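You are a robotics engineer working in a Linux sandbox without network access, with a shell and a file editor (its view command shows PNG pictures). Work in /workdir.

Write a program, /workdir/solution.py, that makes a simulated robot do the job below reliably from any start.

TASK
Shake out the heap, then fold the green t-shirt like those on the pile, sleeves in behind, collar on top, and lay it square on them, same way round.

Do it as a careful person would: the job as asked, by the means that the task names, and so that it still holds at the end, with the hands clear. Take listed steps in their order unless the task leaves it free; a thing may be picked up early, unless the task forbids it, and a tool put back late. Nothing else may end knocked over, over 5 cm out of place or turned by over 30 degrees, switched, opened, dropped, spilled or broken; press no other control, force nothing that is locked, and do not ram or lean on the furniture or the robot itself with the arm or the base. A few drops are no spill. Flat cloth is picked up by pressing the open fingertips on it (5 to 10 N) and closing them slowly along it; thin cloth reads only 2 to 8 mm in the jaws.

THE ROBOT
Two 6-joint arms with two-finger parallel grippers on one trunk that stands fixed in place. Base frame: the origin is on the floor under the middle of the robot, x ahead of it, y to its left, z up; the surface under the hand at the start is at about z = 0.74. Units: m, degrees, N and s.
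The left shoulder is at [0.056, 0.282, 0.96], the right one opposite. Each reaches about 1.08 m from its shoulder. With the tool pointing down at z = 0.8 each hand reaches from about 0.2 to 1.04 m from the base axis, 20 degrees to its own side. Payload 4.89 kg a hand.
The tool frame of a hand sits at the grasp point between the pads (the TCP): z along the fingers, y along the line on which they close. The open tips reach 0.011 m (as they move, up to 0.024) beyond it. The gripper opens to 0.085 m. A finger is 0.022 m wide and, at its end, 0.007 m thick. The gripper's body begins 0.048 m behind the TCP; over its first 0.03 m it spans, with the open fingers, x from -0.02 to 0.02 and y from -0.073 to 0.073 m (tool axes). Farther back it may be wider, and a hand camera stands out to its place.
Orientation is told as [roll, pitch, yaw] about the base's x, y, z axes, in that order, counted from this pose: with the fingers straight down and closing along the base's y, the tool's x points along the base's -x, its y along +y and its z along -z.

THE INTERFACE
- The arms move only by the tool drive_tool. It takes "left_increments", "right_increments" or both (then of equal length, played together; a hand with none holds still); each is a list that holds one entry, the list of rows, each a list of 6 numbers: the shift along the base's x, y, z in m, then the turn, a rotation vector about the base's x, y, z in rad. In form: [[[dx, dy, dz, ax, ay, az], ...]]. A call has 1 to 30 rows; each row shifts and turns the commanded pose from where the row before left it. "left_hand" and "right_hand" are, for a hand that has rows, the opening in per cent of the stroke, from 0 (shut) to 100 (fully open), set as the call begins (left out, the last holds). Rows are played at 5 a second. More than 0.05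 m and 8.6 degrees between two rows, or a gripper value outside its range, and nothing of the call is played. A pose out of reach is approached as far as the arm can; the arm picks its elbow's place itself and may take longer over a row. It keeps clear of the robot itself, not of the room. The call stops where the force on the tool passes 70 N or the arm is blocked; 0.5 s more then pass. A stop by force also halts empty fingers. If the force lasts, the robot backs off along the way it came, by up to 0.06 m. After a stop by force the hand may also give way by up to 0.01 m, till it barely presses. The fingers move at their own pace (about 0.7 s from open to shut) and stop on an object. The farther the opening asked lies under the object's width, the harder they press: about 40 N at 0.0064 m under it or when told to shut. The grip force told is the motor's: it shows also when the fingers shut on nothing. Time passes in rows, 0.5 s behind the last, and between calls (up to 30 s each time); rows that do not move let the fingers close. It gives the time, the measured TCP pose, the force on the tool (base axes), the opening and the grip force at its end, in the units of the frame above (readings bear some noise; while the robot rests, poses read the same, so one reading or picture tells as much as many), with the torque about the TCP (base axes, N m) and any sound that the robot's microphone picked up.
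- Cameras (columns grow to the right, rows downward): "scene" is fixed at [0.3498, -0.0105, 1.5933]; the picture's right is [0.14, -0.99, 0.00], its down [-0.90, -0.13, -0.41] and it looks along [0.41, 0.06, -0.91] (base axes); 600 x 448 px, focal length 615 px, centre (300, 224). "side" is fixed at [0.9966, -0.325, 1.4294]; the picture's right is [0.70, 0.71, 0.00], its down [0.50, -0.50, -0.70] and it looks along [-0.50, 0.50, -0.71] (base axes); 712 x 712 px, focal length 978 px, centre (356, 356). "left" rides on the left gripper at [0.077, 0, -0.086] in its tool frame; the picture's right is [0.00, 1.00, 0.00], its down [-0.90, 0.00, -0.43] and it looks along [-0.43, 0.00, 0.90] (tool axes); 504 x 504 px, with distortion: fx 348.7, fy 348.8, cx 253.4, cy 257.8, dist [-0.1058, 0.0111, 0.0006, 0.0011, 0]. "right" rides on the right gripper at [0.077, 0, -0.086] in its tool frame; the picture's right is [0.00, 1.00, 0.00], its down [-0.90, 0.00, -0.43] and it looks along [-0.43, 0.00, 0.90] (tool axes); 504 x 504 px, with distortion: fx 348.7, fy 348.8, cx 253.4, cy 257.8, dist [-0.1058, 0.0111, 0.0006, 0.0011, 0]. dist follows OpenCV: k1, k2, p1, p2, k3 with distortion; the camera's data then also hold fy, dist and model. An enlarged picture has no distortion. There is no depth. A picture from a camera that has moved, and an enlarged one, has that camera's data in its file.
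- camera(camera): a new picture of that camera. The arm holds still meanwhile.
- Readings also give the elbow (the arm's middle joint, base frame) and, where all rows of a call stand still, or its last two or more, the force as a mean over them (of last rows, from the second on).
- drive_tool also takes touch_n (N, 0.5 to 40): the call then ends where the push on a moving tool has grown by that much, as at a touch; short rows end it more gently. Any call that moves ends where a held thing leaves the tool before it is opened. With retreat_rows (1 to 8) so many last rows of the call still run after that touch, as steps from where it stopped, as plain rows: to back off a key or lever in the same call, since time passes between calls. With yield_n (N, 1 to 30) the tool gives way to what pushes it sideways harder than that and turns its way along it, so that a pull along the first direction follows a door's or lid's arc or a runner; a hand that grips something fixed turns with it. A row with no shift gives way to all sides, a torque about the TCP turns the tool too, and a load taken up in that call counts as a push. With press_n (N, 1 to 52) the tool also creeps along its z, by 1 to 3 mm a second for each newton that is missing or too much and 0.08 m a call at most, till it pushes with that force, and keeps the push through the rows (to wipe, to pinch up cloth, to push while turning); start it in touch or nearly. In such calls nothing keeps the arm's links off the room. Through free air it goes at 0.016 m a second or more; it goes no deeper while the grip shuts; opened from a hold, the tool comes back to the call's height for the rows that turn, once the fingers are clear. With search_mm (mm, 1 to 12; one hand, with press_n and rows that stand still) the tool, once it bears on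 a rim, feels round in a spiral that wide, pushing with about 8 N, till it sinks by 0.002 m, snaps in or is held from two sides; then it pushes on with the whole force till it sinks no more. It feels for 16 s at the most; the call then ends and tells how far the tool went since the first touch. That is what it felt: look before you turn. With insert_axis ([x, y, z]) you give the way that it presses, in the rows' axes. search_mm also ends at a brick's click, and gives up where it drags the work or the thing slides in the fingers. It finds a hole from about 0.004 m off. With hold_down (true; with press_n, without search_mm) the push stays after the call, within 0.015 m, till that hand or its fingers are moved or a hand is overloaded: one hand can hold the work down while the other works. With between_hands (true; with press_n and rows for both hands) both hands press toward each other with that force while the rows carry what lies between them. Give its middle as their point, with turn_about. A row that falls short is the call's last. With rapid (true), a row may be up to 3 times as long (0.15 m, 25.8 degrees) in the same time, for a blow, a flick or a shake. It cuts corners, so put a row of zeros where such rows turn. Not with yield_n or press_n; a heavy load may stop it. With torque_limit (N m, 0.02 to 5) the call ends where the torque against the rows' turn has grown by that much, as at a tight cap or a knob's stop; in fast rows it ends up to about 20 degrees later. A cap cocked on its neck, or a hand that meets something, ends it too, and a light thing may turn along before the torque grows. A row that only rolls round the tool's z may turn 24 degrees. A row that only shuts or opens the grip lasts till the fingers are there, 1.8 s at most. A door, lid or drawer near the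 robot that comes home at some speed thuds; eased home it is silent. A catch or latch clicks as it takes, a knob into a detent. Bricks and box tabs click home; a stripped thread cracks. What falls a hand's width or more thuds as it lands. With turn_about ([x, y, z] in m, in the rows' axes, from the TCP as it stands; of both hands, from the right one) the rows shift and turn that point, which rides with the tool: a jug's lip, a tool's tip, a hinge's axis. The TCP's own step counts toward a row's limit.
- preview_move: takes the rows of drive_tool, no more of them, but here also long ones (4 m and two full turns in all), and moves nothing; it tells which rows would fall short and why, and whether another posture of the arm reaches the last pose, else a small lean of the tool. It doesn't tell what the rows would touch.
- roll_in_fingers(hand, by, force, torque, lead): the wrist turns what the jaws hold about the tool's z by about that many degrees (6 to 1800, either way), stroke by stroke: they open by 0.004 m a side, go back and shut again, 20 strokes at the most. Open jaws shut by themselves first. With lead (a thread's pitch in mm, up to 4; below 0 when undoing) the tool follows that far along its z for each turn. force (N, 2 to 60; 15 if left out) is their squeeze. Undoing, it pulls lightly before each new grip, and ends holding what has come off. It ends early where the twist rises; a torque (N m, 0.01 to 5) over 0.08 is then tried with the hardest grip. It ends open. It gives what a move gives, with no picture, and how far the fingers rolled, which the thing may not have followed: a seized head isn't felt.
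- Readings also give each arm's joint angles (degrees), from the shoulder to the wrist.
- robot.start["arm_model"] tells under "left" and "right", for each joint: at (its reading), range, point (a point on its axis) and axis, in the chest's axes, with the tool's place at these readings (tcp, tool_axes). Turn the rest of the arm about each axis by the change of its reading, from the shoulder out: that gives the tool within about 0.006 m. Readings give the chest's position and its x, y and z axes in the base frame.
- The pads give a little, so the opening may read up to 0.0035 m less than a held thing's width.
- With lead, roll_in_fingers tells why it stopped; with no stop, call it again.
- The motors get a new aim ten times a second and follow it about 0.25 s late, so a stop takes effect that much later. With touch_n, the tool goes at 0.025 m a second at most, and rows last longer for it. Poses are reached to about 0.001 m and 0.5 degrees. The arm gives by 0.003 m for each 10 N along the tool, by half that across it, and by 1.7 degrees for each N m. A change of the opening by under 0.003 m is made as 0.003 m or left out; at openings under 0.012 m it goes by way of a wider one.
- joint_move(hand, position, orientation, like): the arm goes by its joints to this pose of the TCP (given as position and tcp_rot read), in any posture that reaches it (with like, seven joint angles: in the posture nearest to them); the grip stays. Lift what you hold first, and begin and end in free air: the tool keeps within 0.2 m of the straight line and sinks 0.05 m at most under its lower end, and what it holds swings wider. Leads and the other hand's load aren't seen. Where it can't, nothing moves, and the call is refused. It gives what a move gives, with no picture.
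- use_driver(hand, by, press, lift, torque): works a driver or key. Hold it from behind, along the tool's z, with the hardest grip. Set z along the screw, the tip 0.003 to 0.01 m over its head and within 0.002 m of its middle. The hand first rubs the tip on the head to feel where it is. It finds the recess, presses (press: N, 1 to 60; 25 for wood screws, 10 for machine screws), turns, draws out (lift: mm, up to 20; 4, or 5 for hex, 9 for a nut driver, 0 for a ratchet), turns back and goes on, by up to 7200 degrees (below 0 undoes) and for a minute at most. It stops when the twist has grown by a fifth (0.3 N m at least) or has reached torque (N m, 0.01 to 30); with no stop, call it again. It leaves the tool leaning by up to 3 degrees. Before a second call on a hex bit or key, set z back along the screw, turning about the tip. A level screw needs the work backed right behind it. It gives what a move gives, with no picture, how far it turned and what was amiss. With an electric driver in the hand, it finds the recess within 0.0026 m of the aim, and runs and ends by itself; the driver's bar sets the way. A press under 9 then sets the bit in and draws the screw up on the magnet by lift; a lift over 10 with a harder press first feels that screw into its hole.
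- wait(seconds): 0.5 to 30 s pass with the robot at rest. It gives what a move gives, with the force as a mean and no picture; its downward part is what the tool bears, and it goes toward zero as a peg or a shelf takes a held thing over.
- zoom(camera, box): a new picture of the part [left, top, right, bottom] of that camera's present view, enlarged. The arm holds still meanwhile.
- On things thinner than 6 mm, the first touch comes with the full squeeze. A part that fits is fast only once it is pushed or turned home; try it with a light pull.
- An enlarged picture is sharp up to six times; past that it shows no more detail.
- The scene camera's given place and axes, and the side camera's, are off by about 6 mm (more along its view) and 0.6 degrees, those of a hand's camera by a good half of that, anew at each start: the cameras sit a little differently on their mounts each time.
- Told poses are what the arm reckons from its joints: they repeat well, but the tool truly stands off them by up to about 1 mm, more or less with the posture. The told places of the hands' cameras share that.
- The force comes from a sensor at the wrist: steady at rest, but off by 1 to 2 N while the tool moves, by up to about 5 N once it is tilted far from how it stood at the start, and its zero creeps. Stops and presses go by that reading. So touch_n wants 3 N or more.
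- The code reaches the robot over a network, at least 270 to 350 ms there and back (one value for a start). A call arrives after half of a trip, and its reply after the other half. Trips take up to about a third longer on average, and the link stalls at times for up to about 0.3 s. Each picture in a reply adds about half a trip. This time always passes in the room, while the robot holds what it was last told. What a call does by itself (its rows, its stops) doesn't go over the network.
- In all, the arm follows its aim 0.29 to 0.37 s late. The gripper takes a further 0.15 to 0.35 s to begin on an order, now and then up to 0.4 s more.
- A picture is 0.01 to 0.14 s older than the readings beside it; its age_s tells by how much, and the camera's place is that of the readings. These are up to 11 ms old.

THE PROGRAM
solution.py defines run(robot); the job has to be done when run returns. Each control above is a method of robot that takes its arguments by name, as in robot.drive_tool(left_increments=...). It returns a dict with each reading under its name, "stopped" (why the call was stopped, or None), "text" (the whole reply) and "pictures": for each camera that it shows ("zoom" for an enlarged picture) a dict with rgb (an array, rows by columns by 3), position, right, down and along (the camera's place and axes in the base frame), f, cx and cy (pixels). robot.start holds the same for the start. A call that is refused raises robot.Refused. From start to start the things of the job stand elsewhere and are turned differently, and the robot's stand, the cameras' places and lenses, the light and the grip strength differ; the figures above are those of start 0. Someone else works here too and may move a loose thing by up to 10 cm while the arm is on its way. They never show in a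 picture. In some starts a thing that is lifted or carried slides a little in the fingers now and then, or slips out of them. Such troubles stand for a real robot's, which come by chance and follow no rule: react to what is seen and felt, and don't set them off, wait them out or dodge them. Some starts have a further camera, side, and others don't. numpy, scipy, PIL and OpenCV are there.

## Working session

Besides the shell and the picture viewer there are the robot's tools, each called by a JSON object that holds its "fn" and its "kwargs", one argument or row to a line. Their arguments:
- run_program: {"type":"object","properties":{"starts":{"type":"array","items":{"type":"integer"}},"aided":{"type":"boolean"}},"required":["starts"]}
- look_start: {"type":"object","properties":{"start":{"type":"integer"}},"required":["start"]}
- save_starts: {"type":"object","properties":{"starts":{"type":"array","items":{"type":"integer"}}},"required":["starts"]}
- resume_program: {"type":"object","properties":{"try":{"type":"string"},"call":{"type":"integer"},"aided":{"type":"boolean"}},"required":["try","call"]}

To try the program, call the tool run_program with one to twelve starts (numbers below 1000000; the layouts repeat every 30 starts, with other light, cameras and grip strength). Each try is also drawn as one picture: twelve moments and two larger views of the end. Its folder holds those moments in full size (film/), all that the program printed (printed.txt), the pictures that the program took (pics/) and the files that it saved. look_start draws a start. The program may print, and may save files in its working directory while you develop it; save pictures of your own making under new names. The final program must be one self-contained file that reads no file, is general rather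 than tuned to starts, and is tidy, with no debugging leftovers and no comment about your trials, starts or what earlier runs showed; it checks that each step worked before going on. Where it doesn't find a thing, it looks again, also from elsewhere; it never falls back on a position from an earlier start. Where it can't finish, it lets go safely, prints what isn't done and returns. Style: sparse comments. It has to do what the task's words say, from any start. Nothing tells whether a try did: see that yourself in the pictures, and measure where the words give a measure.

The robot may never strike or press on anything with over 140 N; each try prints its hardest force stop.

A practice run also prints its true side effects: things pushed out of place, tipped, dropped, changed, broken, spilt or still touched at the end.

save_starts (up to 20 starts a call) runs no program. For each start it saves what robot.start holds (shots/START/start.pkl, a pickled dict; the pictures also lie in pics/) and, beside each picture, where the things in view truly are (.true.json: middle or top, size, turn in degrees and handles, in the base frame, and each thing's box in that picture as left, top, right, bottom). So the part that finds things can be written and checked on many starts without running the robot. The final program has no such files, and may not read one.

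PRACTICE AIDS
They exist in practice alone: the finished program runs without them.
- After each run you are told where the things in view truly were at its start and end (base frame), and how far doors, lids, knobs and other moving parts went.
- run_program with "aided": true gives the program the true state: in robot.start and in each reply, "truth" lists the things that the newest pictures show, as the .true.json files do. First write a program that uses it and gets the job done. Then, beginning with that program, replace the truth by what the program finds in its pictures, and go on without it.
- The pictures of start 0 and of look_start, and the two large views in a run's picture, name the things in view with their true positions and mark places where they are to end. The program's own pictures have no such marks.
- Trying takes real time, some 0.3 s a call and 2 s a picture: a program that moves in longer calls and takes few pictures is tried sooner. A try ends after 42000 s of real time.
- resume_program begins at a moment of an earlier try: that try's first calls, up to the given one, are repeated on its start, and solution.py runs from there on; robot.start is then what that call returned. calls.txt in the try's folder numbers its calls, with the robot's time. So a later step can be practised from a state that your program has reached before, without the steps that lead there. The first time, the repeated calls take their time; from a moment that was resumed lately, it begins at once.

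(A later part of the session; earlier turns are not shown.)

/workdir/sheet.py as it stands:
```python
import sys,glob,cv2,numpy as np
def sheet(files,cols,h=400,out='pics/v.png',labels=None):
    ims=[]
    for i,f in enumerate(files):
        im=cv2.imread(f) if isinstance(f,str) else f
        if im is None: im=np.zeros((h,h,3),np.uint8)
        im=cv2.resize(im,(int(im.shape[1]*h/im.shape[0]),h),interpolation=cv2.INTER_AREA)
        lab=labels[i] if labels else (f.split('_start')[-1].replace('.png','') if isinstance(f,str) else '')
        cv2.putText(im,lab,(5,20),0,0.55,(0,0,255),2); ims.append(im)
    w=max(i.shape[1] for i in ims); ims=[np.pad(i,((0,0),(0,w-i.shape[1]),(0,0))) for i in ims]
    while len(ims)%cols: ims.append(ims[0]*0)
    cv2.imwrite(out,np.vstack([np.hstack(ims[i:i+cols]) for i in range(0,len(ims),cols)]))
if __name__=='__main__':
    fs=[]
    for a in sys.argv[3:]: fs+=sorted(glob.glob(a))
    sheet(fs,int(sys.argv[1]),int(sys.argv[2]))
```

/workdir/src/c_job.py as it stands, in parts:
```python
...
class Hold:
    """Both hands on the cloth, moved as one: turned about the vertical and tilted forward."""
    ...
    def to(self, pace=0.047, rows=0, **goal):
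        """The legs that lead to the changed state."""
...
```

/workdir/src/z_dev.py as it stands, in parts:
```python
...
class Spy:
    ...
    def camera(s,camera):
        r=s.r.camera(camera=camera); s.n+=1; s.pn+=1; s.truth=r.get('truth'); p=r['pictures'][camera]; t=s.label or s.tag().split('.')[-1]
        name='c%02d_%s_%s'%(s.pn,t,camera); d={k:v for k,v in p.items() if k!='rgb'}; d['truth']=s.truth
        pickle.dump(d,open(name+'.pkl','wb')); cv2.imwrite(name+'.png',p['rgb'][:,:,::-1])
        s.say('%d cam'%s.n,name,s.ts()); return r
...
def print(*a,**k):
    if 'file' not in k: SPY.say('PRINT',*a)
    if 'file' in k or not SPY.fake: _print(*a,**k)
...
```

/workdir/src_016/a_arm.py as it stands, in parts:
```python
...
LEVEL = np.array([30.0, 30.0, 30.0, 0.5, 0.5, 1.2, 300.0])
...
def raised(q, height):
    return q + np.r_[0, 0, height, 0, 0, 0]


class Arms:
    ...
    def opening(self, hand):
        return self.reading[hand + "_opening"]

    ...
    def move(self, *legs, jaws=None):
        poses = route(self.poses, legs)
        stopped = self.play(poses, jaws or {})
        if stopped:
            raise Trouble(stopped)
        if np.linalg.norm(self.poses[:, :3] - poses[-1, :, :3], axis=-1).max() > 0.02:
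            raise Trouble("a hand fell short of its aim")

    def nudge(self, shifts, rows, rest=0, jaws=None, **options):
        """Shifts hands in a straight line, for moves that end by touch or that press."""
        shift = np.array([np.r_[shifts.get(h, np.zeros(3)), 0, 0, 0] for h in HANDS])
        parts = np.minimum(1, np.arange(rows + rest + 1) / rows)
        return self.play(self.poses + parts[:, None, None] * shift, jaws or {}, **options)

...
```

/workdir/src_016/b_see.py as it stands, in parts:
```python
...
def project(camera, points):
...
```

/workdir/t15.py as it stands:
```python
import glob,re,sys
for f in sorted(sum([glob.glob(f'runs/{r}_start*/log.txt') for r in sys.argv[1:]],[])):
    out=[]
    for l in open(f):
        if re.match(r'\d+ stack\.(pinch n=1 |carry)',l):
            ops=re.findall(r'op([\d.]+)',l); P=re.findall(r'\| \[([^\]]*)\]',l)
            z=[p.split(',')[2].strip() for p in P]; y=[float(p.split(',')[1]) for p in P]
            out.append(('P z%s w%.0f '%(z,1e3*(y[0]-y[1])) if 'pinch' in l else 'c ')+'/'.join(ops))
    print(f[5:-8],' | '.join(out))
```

```bash
cd /workdir && cat src/b_see.py && cat src/z_dev.py && cat dry4.py && ls runs/017_start77 runs/017_start77/*
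```

```text
# ---- Seeing ----

CELL = 0.002
GRID = np.stack(np.meshgrid(np.arange(0.1, 1.26, CELL), np.arange(-0.76, 0.76, CELL), indexing="ij"), -1)
COLLAR_RADIUS = 0.058


def project(camera, points):
    d = points - np.asarray(camera["position"])
    depth = np.maximum(d @ np.asarray(camera["along"]), 1e-3)
    x, y = d @ np.asarray(camera["right"]) / depth, d @ np.asarray(camera["down"]) / depth
    k1, k2, p1, p2, k3 = camera.get("dist", np.zeros(5))
    r2 = np.minimum(x * x + y * y, 1.6)
    gain = 1 + r2 * (k1 + r2 * (k2 + r2 * k3))
    x, y = x * gain + 2 * p1 * x * y + p2 * (r2 + 2 * x * x), y * gain + p1 * (r2 + 2 * y * y) + 2 * p2 * x * y
    return camera["cx"] + camera["f"] * x, camera["cy"] + camera.get("fy", camera["f"]) * y


def sample(layer, points):
    index = np.clip(np.rint((points - GRID[0, 0]) / CELL).astype(int), 0, np.array(layer.shape[:2]) - 1)
    return layer[index[..., 0], index[..., 1]]


def patch(origin, axis, along, across):
    """A grid of points that spans the given ranges along an axis and to its left."""
    a, b = np.meshgrid(np.arange(*along, 2 * CELL), np.arange(*across, 2 * CELL))
    return origin + a.reshape(-1, 1) * axis + b.reshape(-1, 1) * left_of(axis)


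def blobs(mask, least):
    """The connected parts of at least that area, the largest first."""
    labels, _ = ndi.label(ndi.binary_opening(mask))
    areas = np.bincount(labels.ravel())[1:] * CELL ** 2
    return [labels == i + 1 for i in np.argsort(-areas) if areas[i] >= least]


class View:
    """A hand camera's picture laid flat on the plane at height z, its colours told against the table's."""

    def __init__(self, camera, z):
        self.camera, self.z = camera, z
        column, row = project(camera, np.concatenate([GRID, np.full(GRID.shape[:2] + (1,), z)], -1))
        smooth = cv2.GaussianBlur(camera["rgb"].astype(np.float32), (0, 0), 0.7)
        rgb = cv2.remap(smooth, column.astype(np.float32), row.astype(np.float32), cv2.INTER_LINEAR)
        across, down = abs(column / smooth.shape[1] - 0.5), row / smooth.shape[0]
        fingers = (down > 0.9) | ((across > 0.2) & (down > 0.59))
        self.seen = (across < 0.495) & (down > 0.005) & ~fingers
        self.light = np.log(rgb[..., 1] + 4)
        chroma = self.light[..., None] - np.log(rgb[..., ::2] + 4)
        grey = self.seen & (abs(chroma - [0.05, 0.08]).max(-1) < 0.13) & (rgb[..., 1] > 60)
        self.chroma = chroma - (np.median(chroma[grey], 0) if grey.any() else [0.05, 0.1])
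        self.green = self.seen & (self.chroma[..., 0] > 0.27) & (self.chroma[..., 1] > -0.07)
        self.table = self.seen & (abs(ndi.uniform_filter(self.chroma, (3, 3, 1))).max(-1) < 0.1) & (rgb[..., 1] > 45)

    def near_edge(self):
        """The x up to which the table is seen to come toward the robot."""
        top = blobs(self.table, 0)[0]
        return np.median(GRID[top.argmax(0)[top.sum(0) > 50], 0, 0])

    def shirt(self):
        """The largest piece of green cloth, with the bright print on it."""
        green = ndi.binary_opening(self.green)
        parts = blobs(ndi.binary_closing(green, iterations=5), 0.008)
        if not parts:
            return None
        hull = cv2.convexHull(np.argwhere(parts[0].T).astype(np.int32))
        inside = cv2.fillConvexPoly(np.zeros(green.shape, np.uint8), hull, 1) > 0
        red = self.light - self.chroma[..., 0]
        around = ndi.gaussian_filter(red * green, 10) / (ndi.gaussian_filter(1.0 * green, 10) + 1e-6)
        # Near saturation the print stands out less from the cloth around it.
        printed = ndi.binary_opening(inside & (red > np.clip(np.log(228), around + 0.72, around + 0.95)))
        return Garment(self, blobs(ndi.binary_closing(parts[0] | printed, iterations=3), 0)[0], green)

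    def pile(self):
        """The top of the pile: an evenly coloured oblong of the size of a folded shirt."""
        soft = ndi.gaussian_filter(self.chroma, (1.5, 1.5, 0))
        slope = np.linalg.norm(np.gradient(soft, axis=(0, 1)), axis=(0, -1))
        coloured = self.seen & ~self.green & (abs(soft).max(-1) > 0.13)
        for part in blobs(coloured & (slope < 0.012), 0.012):
            alike = np.linalg.norm(self.chroma - np.median(soft[part], 0), axis=-1) < 0.17
            top = Garment(self, blobs(alike & ndi.binary_dilation(part, iterations=10), 0)[0], alike)
            sides = cv2.minAreaRect(top.points.astype(np.float32))[1]
            if 0.1 < min(sides) and max(sides) < 0.33 and top.area > 0.7 * np.prod(sides):
                return top
        return None


class Garment:
    """A shirt as one view shows it."""

    def __init__(self, view, region, colour):
        self.view, self.cloth = view, region & colour
        self.mask = ndi.binary_fill_holes(region)
        self.points = GRID[self.mask]
        self.centre = self.points.mean(0)
        self.area = len(self.points) * CELL ** 2
        self.whole = view.seen[ndi.binary_dilation(self.mask, iterations=3)].all()
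        self.face_up = (self.mask & ~colour).sum() * CELL ** 2 > 0.002

    def span(self, origin, axis, band=0.005):
        """How far the outline reaches back and forth on the line along the axis."""
        offsets = self.points - origin
        reach = (offsets @ axis)[abs(offsets @ left_of(axis)) < band]
        if len(reach) < 5:
            raise Trouble("the shirt is not where it should be")
        return np.percentile(reach, [0.5, 99.5])

    def long_axis(self):
        """The direction of the outline's length, away from the robot."""
        box = cv2.boxPoints(cv2.minAreaRect(self.points.astype(np.float32)))
        axis = unit(max(box[1] - box[0], box[2] - box[1], key=np.linalg.norm))
        return axis if axis[0] > 0 else -axis

    def middle_line(self, origin, axis, levels):
        """The point beside the origin and the direction of the line midway between the sides, and the width."""
        sides = np.array([self.span(origin + k * axis, left_of(axis)) for k in levels])
        slope, shift = np.polyfit(levels, sides.mean(1), 1)
        return origin + shift * left_of(axis), unit(axis + slope * left_of(axis)), np.median(np.diff(sides))

    def corners(self):
        """The outline's convex corners, each with its outward direction."""
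        outline = max(cv2.findContours(self.mask.astype(np.uint8), cv2.RETR_EXTERNAL, cv2.CHAIN_APPROX_NONE)[0], key=len)
        found = []
        for column, row in cv2.approxPolyDP(outline, 0.007 / CELL, True)[:, 0]:
            tip = GRID[row, column]
            near = self.points[np.linalg.norm(self.points - tip, axis=1) < 0.025]
            if len(near) * CELL ** 2 < 0.47 * np.pi * 0.025 ** 2:
                outward = unit(tip - near.mean(0))
                found.append((near[np.argsort(near @ outward)[-3:]].mean(0), outward))
        return found

    def hem(self):
        """The hem's corners, left and right as seen toward the collar, if the body lies flat."""
        best, score = None, 0.9
        for (left, _), (right, _) in itertools.permutations(self.corners(), 2):
            half = np.linalg.norm(left - right) / 2
            if not 0.13 < half < 0.175:
                continue
            middle, axis = (left + right) / 2, -left_of(unit(left - right))
            body = patch(middle, axis, (0.015, 0.19), (0.02 - half, half - 0.02))
            around = (((-0.04, -0.02), (-half, half)), ((0, 0.15), (half + 0.035, half + 0.05)),
                      ((0, 0.15), (-half - 0.05, -half - 0.035)))
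            fit = sample(self.mask, body).mean() - max(sample(self.mask, patch(middle, axis, *a)).mean() for a in around)
            if fit > score:
                best, score = (middle, axis), fit
        if best is None:
            return None
        middle, axis = best
        lower = self.points[(self.points - middle) @ axis < 0.06]
        return np.array([lower[np.argsort(lower @ (s * left_of(axis) - axis))[-3:]].mean(0) for s in (1, -1)])

    def collar(self, axis):
        """The centre of the collar seam's arc at the end that the axis points to, and how dark the arc is."""
        light = self.view.light
        seams = ndi.gaussian_filter(light, 4) - ndi.gaussian_filter(light, 1)
        seams = np.clip(seams, -0.04, 0.04) * ndi.binary_erosion(self.cloth, iterations=3)
        end = self.span(self.centre, axis, 0.06)[1]
        centres = patch(self.centre, axis, (end - 0.026, end + 0.018), (-0.07, 0.07))
        arc = direction(heading(-axis) + np.arange(-70, 71, 2.5)).T * COLLAR_RADIUS
        darkness = sample(seams, centres[:, None] + arc).mean(1)
        return centres[darkness > 0.9 * darkness.max()].mean(0) if darkness.max() > 0 else centres.mean(0), darkness.max()


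class Pile:
    """The place, size, heading and colour of the pile's top shirt."""

    def __init__(self, top):
        self.z, self.colour = top.view.z, np.median(top.view.chroma[top.mask], 0)
        axis = max(top.long_axis(), -top.long_axis(), key=lambda a: top.collar(a)[1])
        middle, self.axis, self.width = top.middle_line(top.centre, axis, np.linspace(-0.07, 0.07, 8))
        back, front = top.span(middle, self.axis, 0.07)
        self.centre, self.length = middle + (back + front) / 2 * self.axis, front - back
        self.size = np.array([self.length, self.width])

    def offsets(self, points):
        """Places along the pile and across it, from its middle."""
        return (points - self.centre) @ np.array([self.axis, left_of(self.axis)]).T

    def distance(self, points):
        return (abs(self.offsets(points)) - self.size / 2).max(-1)


def height_between(first, second):
    """The height of a flat thing that two views show from different places."""
    eyes = np.array([g.view.camera["position"] for g in (first, second)])
    rays = np.array([np.r_[g.centre, g.view.z] for g in (first, second)]) - eyes
    lengths = np.linalg.lstsq(rays.T * [1, -1], eyes[1] - eyes[0], rcond=None)[0]
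    return (eyes + lengths[:, None] * rays)[:, 2].mean()
import inspect, pickle, time
exec(KEYS_SRC)
class Spy:
    def __init__(s,r): s.r=r; s.start=r.start; s.Refused=r.Refused; s.f=open('log.txt','w'); s.n=0; s.pn=0; s.t0=time.time(); s.truth=r.start.get('truth'); s.label=None
    def say(s,*a): print(*a,file=s.f,flush=True)
    def tag(s):
        f=inspect.currentframe().f_back.f_back; out=[]
        while f and f.f_code.co_name not in ('run','main_run'):
            if f.f_code.co_name not in ('play','move','nudge','picture','<listcomp>','<dictcomp>','do','step','find','look','wrapped'): out.append(f.f_code.co_name)
            f=f.f_back
        return '.'.join(out[::-1])
    def ts(s):
        x=[x for x in s.truth or [] if 'green' in x['name']]
        return '' if not x else '\n      own %s neck %s top %s'%(x[0].get('own_corners'),x[0].get('neck'),x[0].get('top_z'))
    def drive_tool(s,**k):
        L=s.r.drive_tool(**k); s.n+=1; s.truth=L.get('truth'); extra=[l for l in L['text'].split('\n') if l and 'allow a turn' not in l and not l.startswith(('t:','left_','right_','chest','truth')) and not (L['stopped'] and L['stopped'][:30] in l)][:3]; extra=[x[:300] for x in extra]
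        n=len((k.get('left_increments') or k.get('right_increments'))[0])
        s.say('%d %s n=%d t=%.1f r=%.0f'%(s.n,s.tag(),n,L['t'],time.time()-s.t0),*['| %s F%s op%.1f'%(measured_pose(L,h).round(3)[:3].tolist()+measured_pose(L,h)[3:].round().astype(int).tolist(),L[h+'_ft_force'],1000*L[h+'_opening']) for h in HANDS],('STOP '+L['stopped'][:110]) if L['stopped'] else '',*extra)
        return L
    def camera(s,camera):
        r=s.r.camera(camera=camera); s.n+=1; s.pn+=1; s.truth=r.get('truth'); p=r['pictures'][camera]; t=s.label or s.tag().split('.')[-1]
        name='c%02d_%s_%s'%(s.pn,t,camera); d={k:v for k,v in p.items() if k!='rgb'}; d['truth']=s.truth
        pickle.dump(d,open(name+'.pkl','wb')); cv2.imwrite(name+'.png',p['rgb'][:,:,::-1])
        s.say('%d cam'%s.n,name,s.ts()); return r
def labelled(name,label):
    f=getattr(Job,name)
    def wrapped(self,*a,**k):
        out=f(self,*a,**k); STAGE[0]=label(self,*a) if callable(label) else label; return out
    setattr(Job,name,wrapped)
STAGE=['heap']
labelled('shake_out','lay'); labelled('spread','flat'); labelled('fold_side',lambda j,*a:'half' if j.folds==1 else 'strip'); labelled('stack','end'); labelled('put_down','mishap'); labelled('fetch','off')
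_fs=Job.find_shirt
def wrapped(self,*a,**k):
    SPY.label=STAGE[0]
    try: return _fs(self,*a,**k)
    finally: SPY.label=None
Job.find_shirt=wrapped
_carry=Job.carry
def wrapped(self,*legs):
    name=inspect.currentframe().f_back.f_code.co_name; COUNT[name]=COUNT.get(name,0)+1
    f=FAULTS.get((name,COUNT[name]))
    if f:
        hands,part=f; SPY.say('FAULT',name,f); poses=route(self.arms.poses,legs); k=max(1,int(part*len(poses)))
        self.arms.play(poses[:k+1],{}); self.arms.play(poses[k:k+1].repeat(5,0),{h:0.04 for h in hands}); self.arms.play(poses[k:k+1].repeat(5,0),{h:0 for h in hands})
        if k+1<len(poses): self.arms.play(poses[k:],{})
        return self.check_grip()
    return _carry(self,*legs)
Job.carry=wrapped
_flaw=Job.flaw
def wrapped(self,packet):
    COUNT['flaw']=COUNT.get('flaw',0)+1; out=_flaw(self,packet); pile=self.pile
    low,high=np.percentile(pile.offsets(packet.points),[0.5,99.5],axis=0)
    SPY.say('FLAW',out,'size',(1e3*(high-low-pile.size)).round(),'edges',(1e3*([high,-low]-pile.size/2)).round().ravel())
    return 'forced' if ('flaw',COUNT['flaw']) in FAULTS else out
Job.flaw=wrapped
_print=print
def print(*a,**k):
    if 'file' not in k: SPY.say('PRINT',*a)
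    if 'file' in k or not SPY.fake: _print(*a,**k)
def run(robot):
    global SPY,COUNT
    SPY=Spy(robot); SPY.no=start_no(robot); STAGE[0]='heap'; COUNT={}; SPY.fake=getattr(robot,'fake',False) is True
    globals().update(DEFAULTS); globals().update(VAR.get(SPY.no,{})); SPY.say(SPY.no,VAR.get(SPY.no))
    try:
        job=Job(SPY); undone=job.do(); print('undone:',undone)
        p=job.pile; SPY.say('pile',p.centre,heading(p.axis),p.z,p.width,p.length,'edge',job.edge,'top',job.pile_top,'shift',job.camera_shift['right']); pickle.dump(vars(p),open('pile.pkl','wb'))
        if not SPY.fake:
            job.arms.move({"right": (pose(p.centre + [-0.2, 0], 0.93, 0, (25, 0)) if job.edge > 0.35 else pose(p.centre + [0.27, 0], 0.93, -160, (-25, 0)), FREE), "pace": FAST})
            SPY.label='low'; job.arms.picture('right')
    except Exception:
        import traceback; SPY.say(traceback.format_exc())
        if SPY.fake: raise
"""kinematic dry run with sprite pictures"""
import sys,pickle,os,glob,numpy as np,cv2,time
from scipy.spatial.transform import Rotation as Rot
from scipy import ndimage as ndi
import lay,vis
NS={}; exec(open('/workdir/solution.py').read(),NS)
HANDS=NS['HANDS']; R0=NS['TOOL_DOWN']; dirv=lay.dirv; lo=NS['left_of']; GRID=NS['GRID']
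def sprite(s,tag,z,anchor,head,what='shirt'):
    c=vis.loadc(glob.glob(f'/workdir/runs/007_start{s}/c*_{tag}.png')[0]); v=NS['View'](c,z); g=getattr(v,what)()
    rgb=np.exp(v.light[...,None]-np.stack([v.chroma[...,0]+0.05,0*v.light,v.chroma[...,1]+0.1],-1))-4
    if anchor is None: anchor=g.centre
    return dict(rgb=rgb,mask=g.mask,a=np.array(anchor),u=dirv(head))
SP=dict(heap=sprite(9,'close_left',0.746,lay.layout(9)['heap'],0),up=sprite(9,'lay1_left',0.746,(0.68,0.31),90),down=sprite(0,'lay1_left',0.746,(0.68,0.31),90),
        flat=sprite(12,'lay2_left',0.746,(0.48,0.04),0),pile=sprite(12,'close_right',0.78,lay.layout(12)['pc'],lay.layout(12)['yaw'],'pile'))
class Fake:
    fake=True
    class Refused(Exception): pass
    def __init__(s,no):
        s.start=pickle.load(open(f'/workdir/shots/{no}/start.pkl','rb')); s.L=L=lay.layout(no); s.no=no
        s.st={h:[np.array(s.start[h+'_position']),Rot.from_euler('xyz',s.start[h+'_tcp_rot'],degrees=True).as_matrix()@R0] for h in HANDS}; s.op={h:0.085 for h in HANDS}; s.t=0; s.n=0; s.warn=[]
        s.state='heap'; s.at=L['heap']; s.u=dirv(180 if L['type']==1 else 0); s.cut=[9,-9,-9]; s.z=0.746; s.pull=0; s.seq=[]
        c=s.start['pictures']['left']; px=np.stack(np.meshgrid(np.arange(504.),np.arange(504.)),-1).reshape(-1,1,2)
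        s.rays=cv2.undistortPoints(px,np.array([[c['f'],0,c['cx']],[0,c['fy'],c['cy']],[0,0,1]]),np.array(c['dist'])).reshape(504,504,2)
    def reply(s,stopped=None):
        r={'t':s.t,'stopped':stopped,'text':'','pictures':{}}
        for h,(p,R) in s.st.items():
            r[h+'_position']=p.tolist(); r[h+'_tcp_rot']=Rot.from_matrix(R@R0.T).as_euler('xyz',degrees=True).tolist(); r[h+'_ft_force']=[0,s.pull*(1 if h=='right' else -1),0]; r[h+'_opening']=s.op[h]
        return r
    def q(s): r=s.reply(); return np.stack([NS['measured_pose'](r,h) for h in HANDS])
    def drive_tool(s,**k):
        s.n+=1; hs=[h for h in HANDS if h+'_increments' in k]; n=len(k[hs[0]+'_increments'][0]); assert 1<=n<=30
        m=3 if k.get('rapid') else 1; assert not(k.get('rapid') and ('press_n' in k or 'touch_n' in k)); s.pull=0
        if k.get('left_hand',0)>0 and s.op['left']<0.01: s.released(s.q())
        for h in hs:
            if h+'_hand' in k: assert 0<=k[h+'_hand']<=100; s.op[h]=max(0.006,k[h+'_hand']*0.00085)
        stop=None; Q=[]
        for i in range(n):
            for h in hs:
                r=np.array(k[h+'_increments'][0][i]); assert np.linalg.norm(r[:3])<=0.05*m and np.degrees(np.linalg.norm(r[3:]))<=8.6*m,(s.n,r)
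                s.st[h]=[s.st[h][0]+r[:3],Rot.from_rotvec(r[3:]).as_matrix()@s.st[h][1]]
            Q.append(s.q()); s.t+=0.2
            if 'touch_n' in k:
                s.t+=0.2
                if k['touch_n']==4 and Q[-1][1,2]<0.786: stop='touch'; break
                if k['touch_n']!=4 and np.linalg.norm(Q[-1][0,:3]-Q[-1][1,:3])>0.49: stop='stopped in row: the force on the tool changed by as much as was asked'; s.pull=3; break
        if k.get('press_n')==3: s.st['right'][0][2]=0.786+0.022
        Q=np.array(Q); ax,st,roll,bend,b=NS['arm_shape'](Q); W={}
        g=NS['gaps'](b).min(); low=(b[...,1:,2]-NS['BALLS'][1:]).min()
        if st.max()>0.8: W['ext']=st.max(0).round(3).tolist()
        if abs(roll).max()>165: W['roll']=abs(roll).max(0).round().tolist()
        if bend.min()<0.35: W['bend']=round(bend.min(),2)
        if g<0.04: W['gap']=round(g,3)
        if low<0.745: W['low']=round(low,3)
        if Q[...,2].min()<0.74: W['tip']=round(Q[...,2].min(),3)
        if W: s.warn.append((s.n,W))
        s.t+=1.0
        return s.reply(stop)
    def released(s,q):
        m=q[:,:2].mean(0); e=q[0,:2]-q[1,:2]; w=np.linalg.norm(e); e/=w; f=-lo(e)
        if s.state=='heap': s.state='down' if s.L['type']==1 else 'up'; s.at,s.u=m,-f
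        elif s.state=='down': s.state='up'; s.at,s.u=m,f
        elif s.state=='up': s.state='flat'; s.at,s.u=m,f
        elif s.state=='flat': s.state='half'; s.cut[0]=(m-s.at)@lo(s.u)+0.004
        elif s.state=='half': s.state='strip'; s.cut[1]=(m-s.at)@lo(s.u)-0.002
        elif s.state=='strip': s.state='done'; s.at,s.u=m-0.235*f,f; s.cut[2]=0.21; s.cut[0]+=0.012; s.z=0.81
        s.seq.append(s.state)
    def camera(s,camera):
        s.n+=1; s.t+=0.4; r=s.reply(); c=dict(s.start['pictures']['left']); p,R=s.st[camera]
        c.update(position=p+R@[0.077,0,-0.086],right=R@[0,1,0],down=R@[-0.903,0,-0.43],along=R@[-0.43,0,0.903])
        d=c['along']+s.rays[...,:1]*c['right']+s.rays[...,1:]*c['down']
        hit=lambda z:c['position'][:2]+d[...,:2]*((z-c['position'][2])/np.minimum(d[...,2:],-1e-3))
        P=hit(0.74); im=np.where(((P[...,0]>s.L['edge'])&(P[...,0]<s.L['edge']+0.8)&(abs(P[...,1])<0.62))[...,None],[133.,140,126],[150.,122,92])
        P=hit(0.748)-s.L['pc']; u=dirv(s.L['yaw']); im[(abs(P@u)<0.12)&(abs(P@lo(u))<0.107)]=[190,150,100]
        def paste(sp,z,at,u,cut=(9,-9,-9)):
            P=hit(z)-at; l,v=P@u,P@lo(u); G=sp['a']+l[...,None]*sp['u']+v[...,None]*lo(sp['u']); k=NS['sample'](sp['mask'],G)&(v<cut[0])&(v>cut[1])&(l>cut[2]); im[k]=NS['sample'](sp['rgb'],G)[k]
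        paste(SP['pile'],0.78,s.L['pc'],u); paste(SP.get(s.state,SP['flat']),s.z,s.at,s.u,s.cut)
        c['rgb']=np.clip(im,0,255).astype(np.uint8); r['pictures']={camera:c}; return r
if __name__=='__main__':
    for no in [int(a) for a in sys.argv[1:]] or range(30):
        os.chdir('/workdir'); f=Fake(no); os.makedirs(f'/tmp/dry/{no}',exist_ok=True); os.chdir(f'/tmp/dry/{no}'); t=time.process_time()
        try: NS['run'](f); err=''
        except NS['Trouble'] as e: err='TROUBLE %s at %d'%(e,f.n)
        print(no,'t %.0f calls %d cpu %.1f'%(f.t,f.n,time.process_time()-t),'.'.join(f.seq),err,f.warn,[l.strip() for l in open('log.txt') if l.startswith(('PRINT','FLAW'))][:6],flush=True)
runs/017_start77/calls.txt
runs/017_start77/film.png
runs/017_start77/printed.txt
runs/017_start77/solution.py
runs/017_start77/x_a_left.png
runs/017_start77/x_a_right.png
runs/017_start77/x_a_side.png
runs/017_start77/x_b_left.png
runs/017_start77/x_b_right.png
runs/017_start77/x_b_side.png
runs/017_start77/x_c_left.png
runs/017_start77/x_c_right.png
runs/017_start77/x_c_side.png

runs/017_start77:
calls.txt
film
film.png
pics
printed.txt
solution.py
x_a_left.png
x_a_right.png
x_a_side.png
x_b_left.png
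x_b_right.png
x_b_side.png
x_c_left.png
x_c_right.png
x_c_side.png

runs/017_start77/film:
00_0s.png
01_12s.png
02_32s.png
03_46s.png
04_60s.png
05_71s.png
06_88s.png
07_101s.png
08_118s.png
09_134s.png
10_164s.png
11_183s.png

runs/017_start77/pics:
103_right.json
103_right.png
108_left.json
108_left.png
109_right.json
109_right.png
110_side.json
110_side.png
111_zoom.json
111_zoom.png
113_left.json
113_left.png
114_right.json
114_right.png
115_side.json
115_side.png
116_zoom.json
116_zoom.png
118_left.json
118_left.png
119_right.json
119_right.png
120_side.json
120_side.png
121_zoom.json
121_zoom.png
```

```bash
cd /workdir && cat runs/017_start77/printed.txt && cat > src/x_pinch.py <<'EOF'

def snap(robot,tag):
    for cam in ('left','right'):
        cv2.imwrite(f'x_{tag}_{cam}.png',robot.camera(camera=cam)['pictures'][cam]['rgb'][:,:,::-1])
    p=robot.camera(camera='side')['pictures']['side']; u,v=project(p,np.array([0.796,0.03,0.78]))
    box=[int(u-130),int(v-130),int(u+130),int(v+130)]
    cv2.imwrite(f'x_{tag}_side.png',robot.zoom(camera='side',box=box)['pictures']['zoom']['rgb'][:,:,::-1])
def one(arms,aims,opening,force,again=False):
    arms.move(*[{"rows": 3}][:int(again)], {h: (raised(q, 0.03), LEVEL) for h, q in aims.items()} | {"pace": 0.06},
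              {h: (raised(q, 0.008), LEVEL) for h, q in aims.items()} | {"rows": 2}, jaws={h: opening for h in aims})
    arms.nudge({h: np.r_[q[:2] - arms.at[h][:2], -0.004] for h, q in aims.items()}, 2, 1, press_n=force)
    arms.nudge({}, 1, jaws={h:0 for h in aims}, press_n=force)
    print({h:(arms.at[h].round(3).tolist(),arms.opening(h),arms.reading[h+'_ft_force']) for h in aims},opening,force)
L=np.array([0.795,0.090,0.751,1,-17,-89]); R=np.array([0.798,-0.029,0.751,0,16,92])
def run(robot):
    arms=Arms(robot)
    one(arms,{'left':L,'right':R},0.06,8)
    one(arms,{'left':L-[0,0.01,0,0,0,0]},0.068,8,True)
    snap(robot,'a')
    hold=Hold(arms,splay=18); arms.move(*hold.to(z=0.8)); snap(robot,'b'); arms.move(*hold.to(z=0.9)); snap(robot,'c')
EOF
cat src/a_arm.py src/b_see.py src/c_job.py src/x_pinch.py > solution.py; python3 t15.py 015 016 2>&1 | tail -40
```

```text
{'left': ([0.796, 0.087, 0.747, 0.639, -17.391, -88.854], 0.0039, [-1.9, 2.1, 7.4]), 'right': ([0.798, -0.027, 0.749, -0.528, 16.392, 92.186], 0.0073, [0.1, 0.1, 8.3])} 0.06 8
015_start31 P z['0.75', '0.747'] w101 7.5/4.5 | P z['0.75', '0.747'] w104 7.3/4.5 | c 6.7/4.5 | c 6.7/4.5
015_start33 P z['0.748', '0.748'] w113 5.9/7.9 | c 5.6/7.6 | c 5.6/7.6
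015_start35 P z['0.749', '0.748'] w106 7.5/6.7 | c 6.4/6.7 | c 6.4/6.4
015_start38 P z['0.749', '0.747'] w99 6.8/7.1 | c 6.5/6.8 | c 6.5/6.8
015_start40 P z['0.748', '0.749'] w105 8.0/7.6 | c 7.1/7.1 | c 7.1/7.1
015_start42 P z['0.749', '0.749'] w103 8.3/7.7 | c 7.7/7.2 | c 7.7/7.2
015_start44 P z['0.75', '0.749'] w96 7.5/6.8 | c 6.8/6.5 | c 6.8/6.5
015_start49 P z['0.75', '0.749'] w100 6.6/6.6 | c 6.3/6.6 | c 6.3/6.3
015_start50 P z['0.749', '0.747'] w103 7.2/6.5 | c 6.7/6.5 | c 6.7/6.5
015_start52 P z['0.749', '0.749'] w104 6.8/7.6 | c 6.8/7.2 | c 6.8/7.2
015_start53 P z['0.749', '0.749'] w101 7.2/7.2 | c 6.7/6.7 | c 6.7/6.7
015_start54 P z['0.749', '0.749'] w102 6.4/7.3 | c 6.4/6.7 | c 6.4/6.7
016_start60 P z['0.749', '0.749'] w104 6.7/6.7 | c 6.5/6.7 | c 6.5/6.7
016_start62 P z['0.749', '0.749'] w107 6.5/7.2 | c 6.5/6.7 | c 6.5/6.7
016_start64 P z['0.749', '0.749'] w100 7.0/6.7 | c 6.7/6.3 | c 6.7/6.3
016_start66 P z['0.748', '0.749'] w97 4.8/6.4 | P z['0.747', '0.749'] w98 7.2/6.4 | P z['0.749', '0.748'] w111 8.4/8.0 | c 8.0/7.2 | c 7.6/7.2
016_start67 P z['0.75', '0.747'] w107 6.9/6.4 | c 6.4/5.5 | c 6.4/5.5
016_start69 P z['0.749', '0.749'] w105 8.0/6.5 | c 7.3/6.0 | c 7.3/6.0
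016_start71 P z['0.749', '0.749'] w111 7.6/6.4 | c 7.2/4.8 | c 6.8/4.8
016_start73 P z['0.749', '0.749'] w104 5.3/7.1
016_start76 P z['0.749', '0.748'] w104 8.0/7.6 | c 7.6/7.2 | c 7.6/7.2
016_start77 P z['0.747', '0.75'] w113 3.9/7.3 | P z['0.747', '0.75'] w114 3.9/7.3 | c 3.6/6.5 | c 3.6/6.5
016_start78 
016_start81 P z['0.749', '0.749'] w102 7.0/7.0 | c 6.7/6.3 | c 6.7/6.3
```

{"fn": "resume_program", "kwargs": {
  "try": "016_start77",
  "call": 79
}}

```text
start 77: the program ran to its end; ended at 190 s after 20 calls; force stops 0; side effects: child tee is still touched; picture: runs/018_start77/film.png
truly, at the start (base frame, m): green t-shirt middle [0.803, 0.079, 0.772], its own corners (two of the hem, then the upper outer ends) [[0.724, 0.075, 0.741], [0.796, 0.084, 0.741], [0.852, -0.019, 0.741], [0.748, 0.156, 0.741]], the middle of its top edge [0.887, 0.057, 0.745], 21% lying open; folded blue t-shirt middle [0.694, -0.305, 0.779], turned -85.0 degrees; folded yellow t-shirt middle [0.706, -0.298, 0.758], turned -88.0 degrees; linen board middle [0.698, -0.3, 0.744], turned -86.0 degrees
truly, at the end (base frame, m): green t-shirt middle [0.79, 0.023, 0.822], its own corners (two of the hem, then the upper outer ends) [[0.702, 0.068, 0.742], [0.688, -0.002, 0.741], [0.785, 0.023, 0.757], [0.782, 0.036, 0.794]], the middle of its top edge [0.872, 0.032, 0.742], 23% lying open; folded blue t-shirt middle [0.694, -0.305, 0.779], turned -85.0 degrees; folded yellow t-shirt middle [0.706, -0.298, 0.758], turned -88.0 degrees; linen board middle [0.698, -0.3, 0.744], turned -86.0 degrees
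{'left': ([0.795, 0.086, 0.747, 0.742, -17.489, -88.838], 0.0036, [0.6, 2.2, 6.8]), 'right': ([0.799, -0.026, 0.749, -0.63, 16.388, 92.2], 0.0065, [0.3, 0.1, 8.5])} 0.06 8
{'left': ([0.795, 0.077, 0.748, 0.678, -19.39, -88.849], 0.0044, [0.2, 0.5, 8.8])} 0.068 8
```

```bash
cd /workdir && python3 sheet.py 3 440 'runs/018_start77/x_a_*' 'runs/018_start77/x_b_*' 'runs/018_start77/x_c_*'; ls runs/016_start77 | head -80
```

```text
c01_survey_right.pkl
c01_survey_right.png
c02_survey_right.pkl
c02_survey_right.png
c03_survey_right.pkl
c03_survey_right.png
c04_heap_left.pkl
c04_heap_left.png
c05_heap_left.pkl
c05_heap_left.png
c06_pinch_left.pkl
c06_pinch_left.png
c07_pinch_right.pkl
c07_pinch_right.png
c08_lay_left.pkl
c08_lay_left.png
c09_pinch_left.pkl
c09_pinch_left.png
c10_pinch_right.pkl
c10_pinch_right.png
c11_lay_left.pkl
c11_lay_left.png
c12_pinch_left.pkl
c12_pinch_left.png
c13_pinch_right.pkl
c13_pinch_right.png
c14_flat_left.pkl
c14_flat_left.png
c15_pinch_left.pkl
c15_pinch_left.png
c16_pinch_right.pkl
c16_pinch_right.png
c17_half_left.pkl
c17_half_left.png
c18_pinch_left.pkl
c18_pinch_left.png
c19_pinch_right.pkl
c19_pinch_right.png
c20_strip_left.pkl
c20_strip_left.png
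c21_locate_pile_right.pkl
c21_locate_pile_right.png
c22_locate_pile_right.pkl
c22_locate_pile_right.png
c23_locate_pile_right.pkl
c23_locate_pile_right.png
c24_pinch_left.pkl
c24_pinch_left.png
c25_pinch_right.pkl
c25_pinch_right.png
c26_square_up_right.pkl
c26_square_up_right.png
c27_square_up_right.pkl
c27_square_up_right.png
c28_low_right.pkl
c28_low_right.png
calls.txt
film
film.png
log.txt
pics
pile.pkl
printed.txt
solution.py
```

View /workdir/pics/v.png

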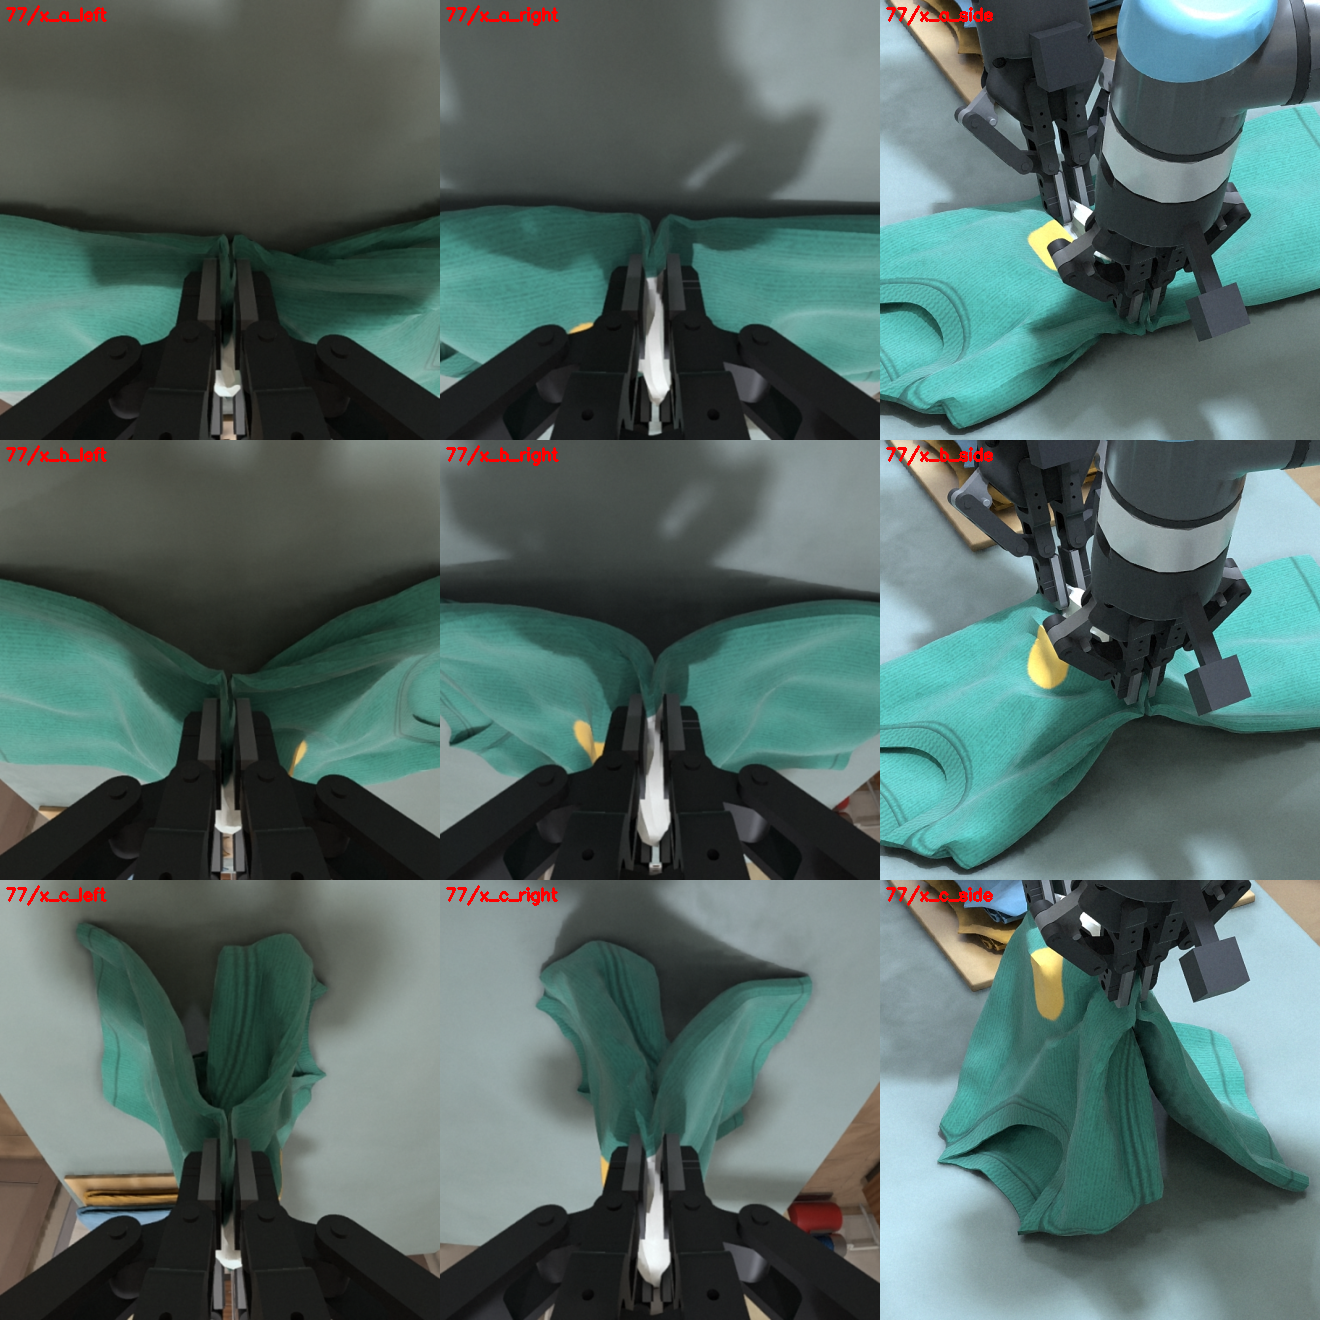

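```bash
cd /workdir && python3 sheet.py 3 504 'runs/016_start77/c14*.png' 'runs/016_start77/c17*.png' 'runs/016_start77/c20*.png' 'runs/016_start77/c24*.png' 'runs/016_start77/c25*.png' 'runs/016_start77/c27*.png'; grep -n "fold_side" runs/016_start77/log.txt | cut -c1-220
```

```text
63:48 fold_side.pinch n=5 t=101.0 r=3560 | [0.974, 0.105, 0.845, 17, -2, 0] F[-0.3, -0.1, 1.0] op36.4 | [0.576, 0.101, 0.842, 0, 0, 1] F[-0.6, -0.3, 0.0] op35.6 
68:51 fold_side.pinch n=4 t=103.9 r=3592 | [0.976, 0.105, 0.754, 17, 0, 0] F[-0.1, 0.1, 1.0] op36.4 | [0.578, 0.101, 0.751, 0, 0, 0] F[-0.3, -0.1, 0.4] op35.6 
69:52 fold_side.pinch n=3 t=105.4 r=3649 | [0.977, 0.105, 0.746, 17, 0, 0] F[-0.4, 0.1, 1.6] op36.9 | [0.578, 0.101, 0.743, 0, 0, 0] F[-1.0, -0.9, 6.5] op35.9 
70:53 fold_side.pinch n=1 t=111.3 r=3873 | [0.978, 0.105, 0.747, 17, 0, 0] F[-1.0, 0.2, 7.5] op3.9 | [0.577, 0.101, 0.744, 0, 0, 0] F[0.5, 0.9, 6.9] op2.1 
71:54 fold_side.carry n=13 t=115.0 r=3963 | [0.978, 0.108, 0.754, 24, -29, 0] F[-0.7, 2.0, 3.3] op3.6 | [0.577, 0.105, 0.753, 0, -21, 0] F[0.8, -1.9, -2.3] op2.1 
72:55 fold_side.let_go n=5 t=117.6 r=4010 | [0.964, 0.124, 0.901, 25, -29, 0] F[-0.7, 2.6, 2.8] op27.6 | [0.577, 0.116, 0.906, -1, -20, 0] F[1.0, -1.7, -2.5] op28.1 
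76:58 fold_side.pinch n=4 t=124.2 r=4026 | [0.976, -0.044, 0.849, 36, -5, -6] F[-0.7, 0.2, 1.8] op35.9 | [0.586, -0.05, 0.844, 3, 0, 1] F[0.0, -0.3, 0.0] op35.9 
81:61 fold_side.pinch n=4 t=127.0 r=4046 | [0.978, -0.045, 0.758, 37, -4, -6] F[-0.4, 0.1, 1.6] op35.9 | [0.586, -0.05, 0.752, 4, 0, 1] F[-0.1, -0.7, 0.4] op35.9 
82:62 fold_side.pinch n=3 t=128.5 r=4075 | [0.978, -0.044, 0.752, 37, -4, -7] F[-0.3, -0.1, 2.0] op35.9 | [0.588, -0.05, 0.744, 4, 0, 1] F[-2.3, -1.1, 8.4] op36.4 
83:63 fold_side.pinch n=1 t=134.4 r=4297 | [0.982, -0.045, 0.751, 38, -4, -6] F[-1.6, 0.3, 7.8] op2.9 | [0.588, -0.05, 0.745, 4, 0, 1] F[0.6, -1.1, 6.6] op5.2 
84:64 fold_side.carry n=13 t=138.0 r=4427 | [0.983, -0.047, 0.755, 44, -1, -7] F[-0.4, 1.2, 5.8] op2.9 | [0.588, -0.053, 0.754, 4, 25, 1] F[-1.1, 0.3, 2.1] op3.1 
85:65 fold_side.let_go n=5 t=140.7 r=4554 | [0.958, -0.046, 0.897, 43, -2, -7] F[0.1, -0.2, 1.2] op28.1 | [0.586, -0.069, 0.905, 4, 25, 0] F[-0.6, 0.4, 1.7] op28.3 
```

View /workdir/pics/v.png

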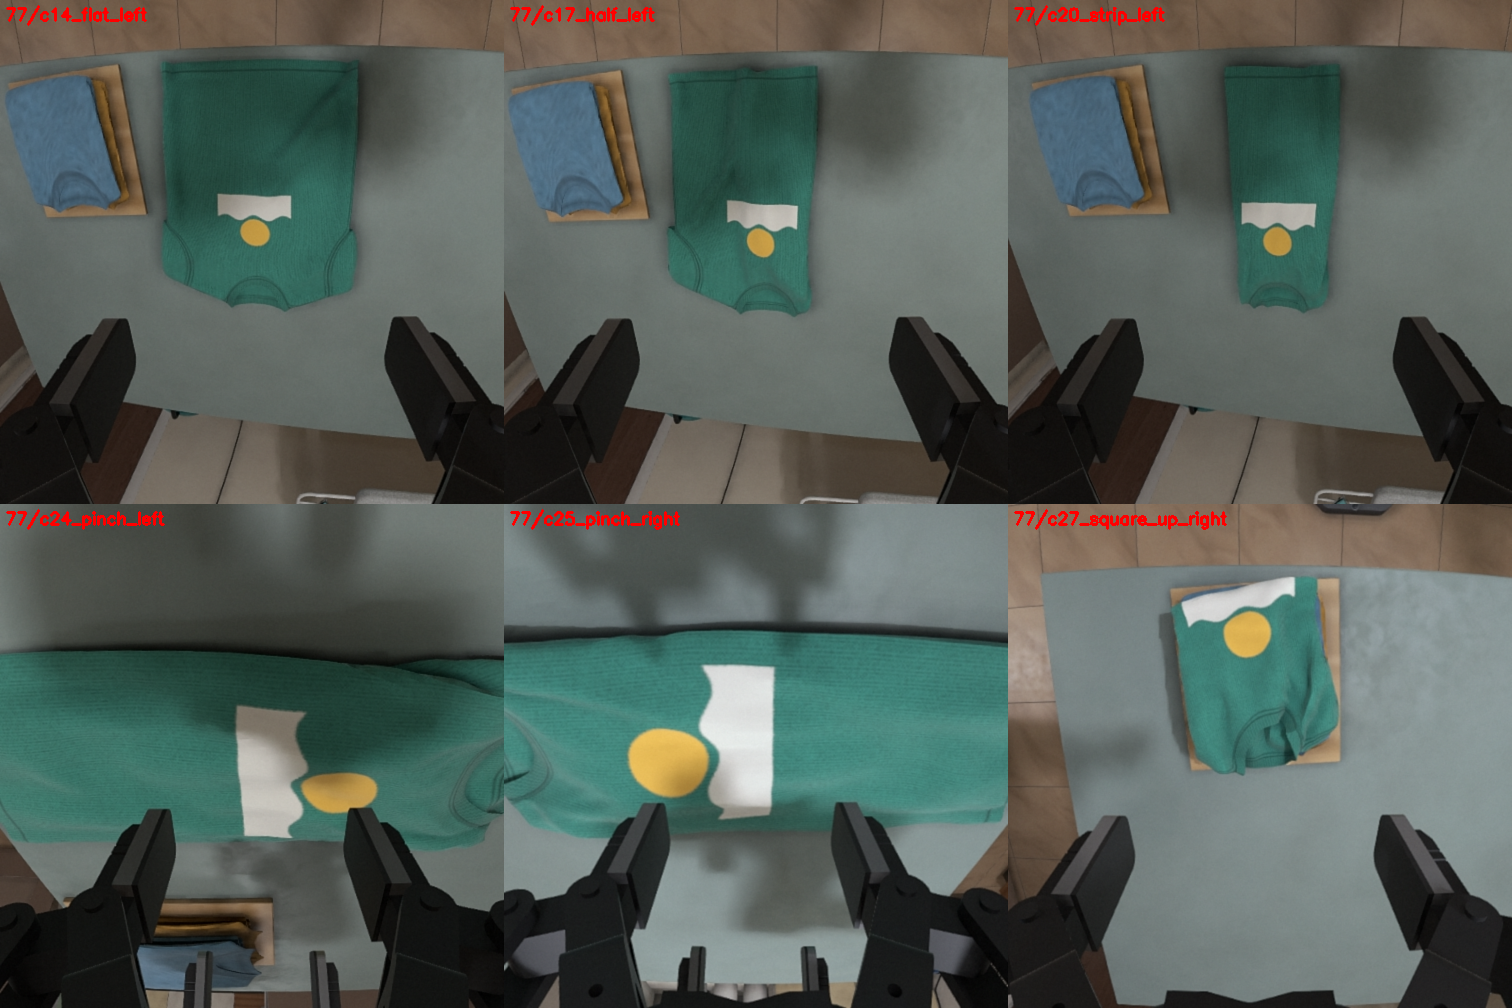

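```bash
cd /workdir && python3 - <<'EOF'
s=open('src/x_pinch.py').read()
i=s.index('def run(robot)')
s=s[:i]+'''def run(robot):
    arms=Arms(robot)
    one(arms,{'left':L,'right':R},0.06,8)
    for d,op,f in (([0,0.008],0.08,10),([0,-0.006],0.085,14),([0,-0.02],0.085,10)):
        one(arms,{'left':L+np.r_[d,0,0,0,0]},op,f,True)
        if arms.opening('left')>0.0055: break
    snap(robot,'a')
    hold=Hold(arms,splay=18); arms.move(*hold.to(z=0.8)); snap(robot,'b'); arms.move(*hold.to(z=0.9)); snap(robot,'c')
'''
open('src/x_pinch.py','w').write(s)
EOF
cat src/a_arm.py src/b_see.py src/c_job.py src/x_pinch.py > solution.py
```

```text
(no output)
```

{"fn": "resume_program", "kwargs": {
  "try": "016_start77",
  "call": 79
}}

```text
start 77: the program ran to its end; ended at 193 s after 20 calls; force stops 0; side effects: child tee is still touched; picture: runs/019_start77/film.png
truly, at the start (base frame, m): green t-shirt middle [0.803, 0.079, 0.772], its own corners (two of the hem, then the upper outer ends) [[0.724, 0.075, 0.741], [0.796, 0.084, 0.741], [0.852, -0.019, 0.741], [0.748, 0.156, 0.741]], the middle of its top edge [0.887, 0.057, 0.745], 21% lying open; folded blue t-shirt middle [0.694, -0.305, 0.779], turned -85.0 degrees; folded yellow t-shirt middle [0.706, -0.298, 0.758], turned -88.0 degrees; linen board middle [0.698, -0.3, 0.744], turned -86.0 degrees
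truly, at the end (base frame, m): green t-shirt middle [0.789, 0.024, 0.823], its own corners (two of the hem, then the upper outer ends) [[0.691, 0.051, 0.742], [0.69, 0.006, 0.747], [0.786, 0.022, 0.759], [0.779, 0.06, 0.806]], the middle of its top edge [0.867, 0.04, 0.742], 23% lying open; folded blue t-shirt middle [0.694, -0.305, 0.779], turned -85.0 degrees; folded yellow t-shirt middle [0.706, -0.298, 0.758], turned -88.0 degrees; linen board middle [0.698, -0.3, 0.744], turned -86.0 degrees
{'left': ([0.795, 0.086, 0.747, 0.742, -17.489, -88.838], 0.0036, [0.6, 2.2, 6.8]), 'right': ([0.799, -0.026, 0.749, -0.63, 16.388, 92.2], 0.0065, [0.3, 0.1, 8.5])} 0.06 8
{'left': ([0.797, 0.095, 0.747, 0.683, -17.591, -89.038], 0.0057, [0.4, 1.4, 10.4])} 0.08 10
```

```bash
cd /workdir && python3 sheet.py 3 440 'runs/019_start77/x_a_*' 'runs/019_start77/x_b_*' 'runs/019_start77/x_c_*'
```

```text
(no output)
```

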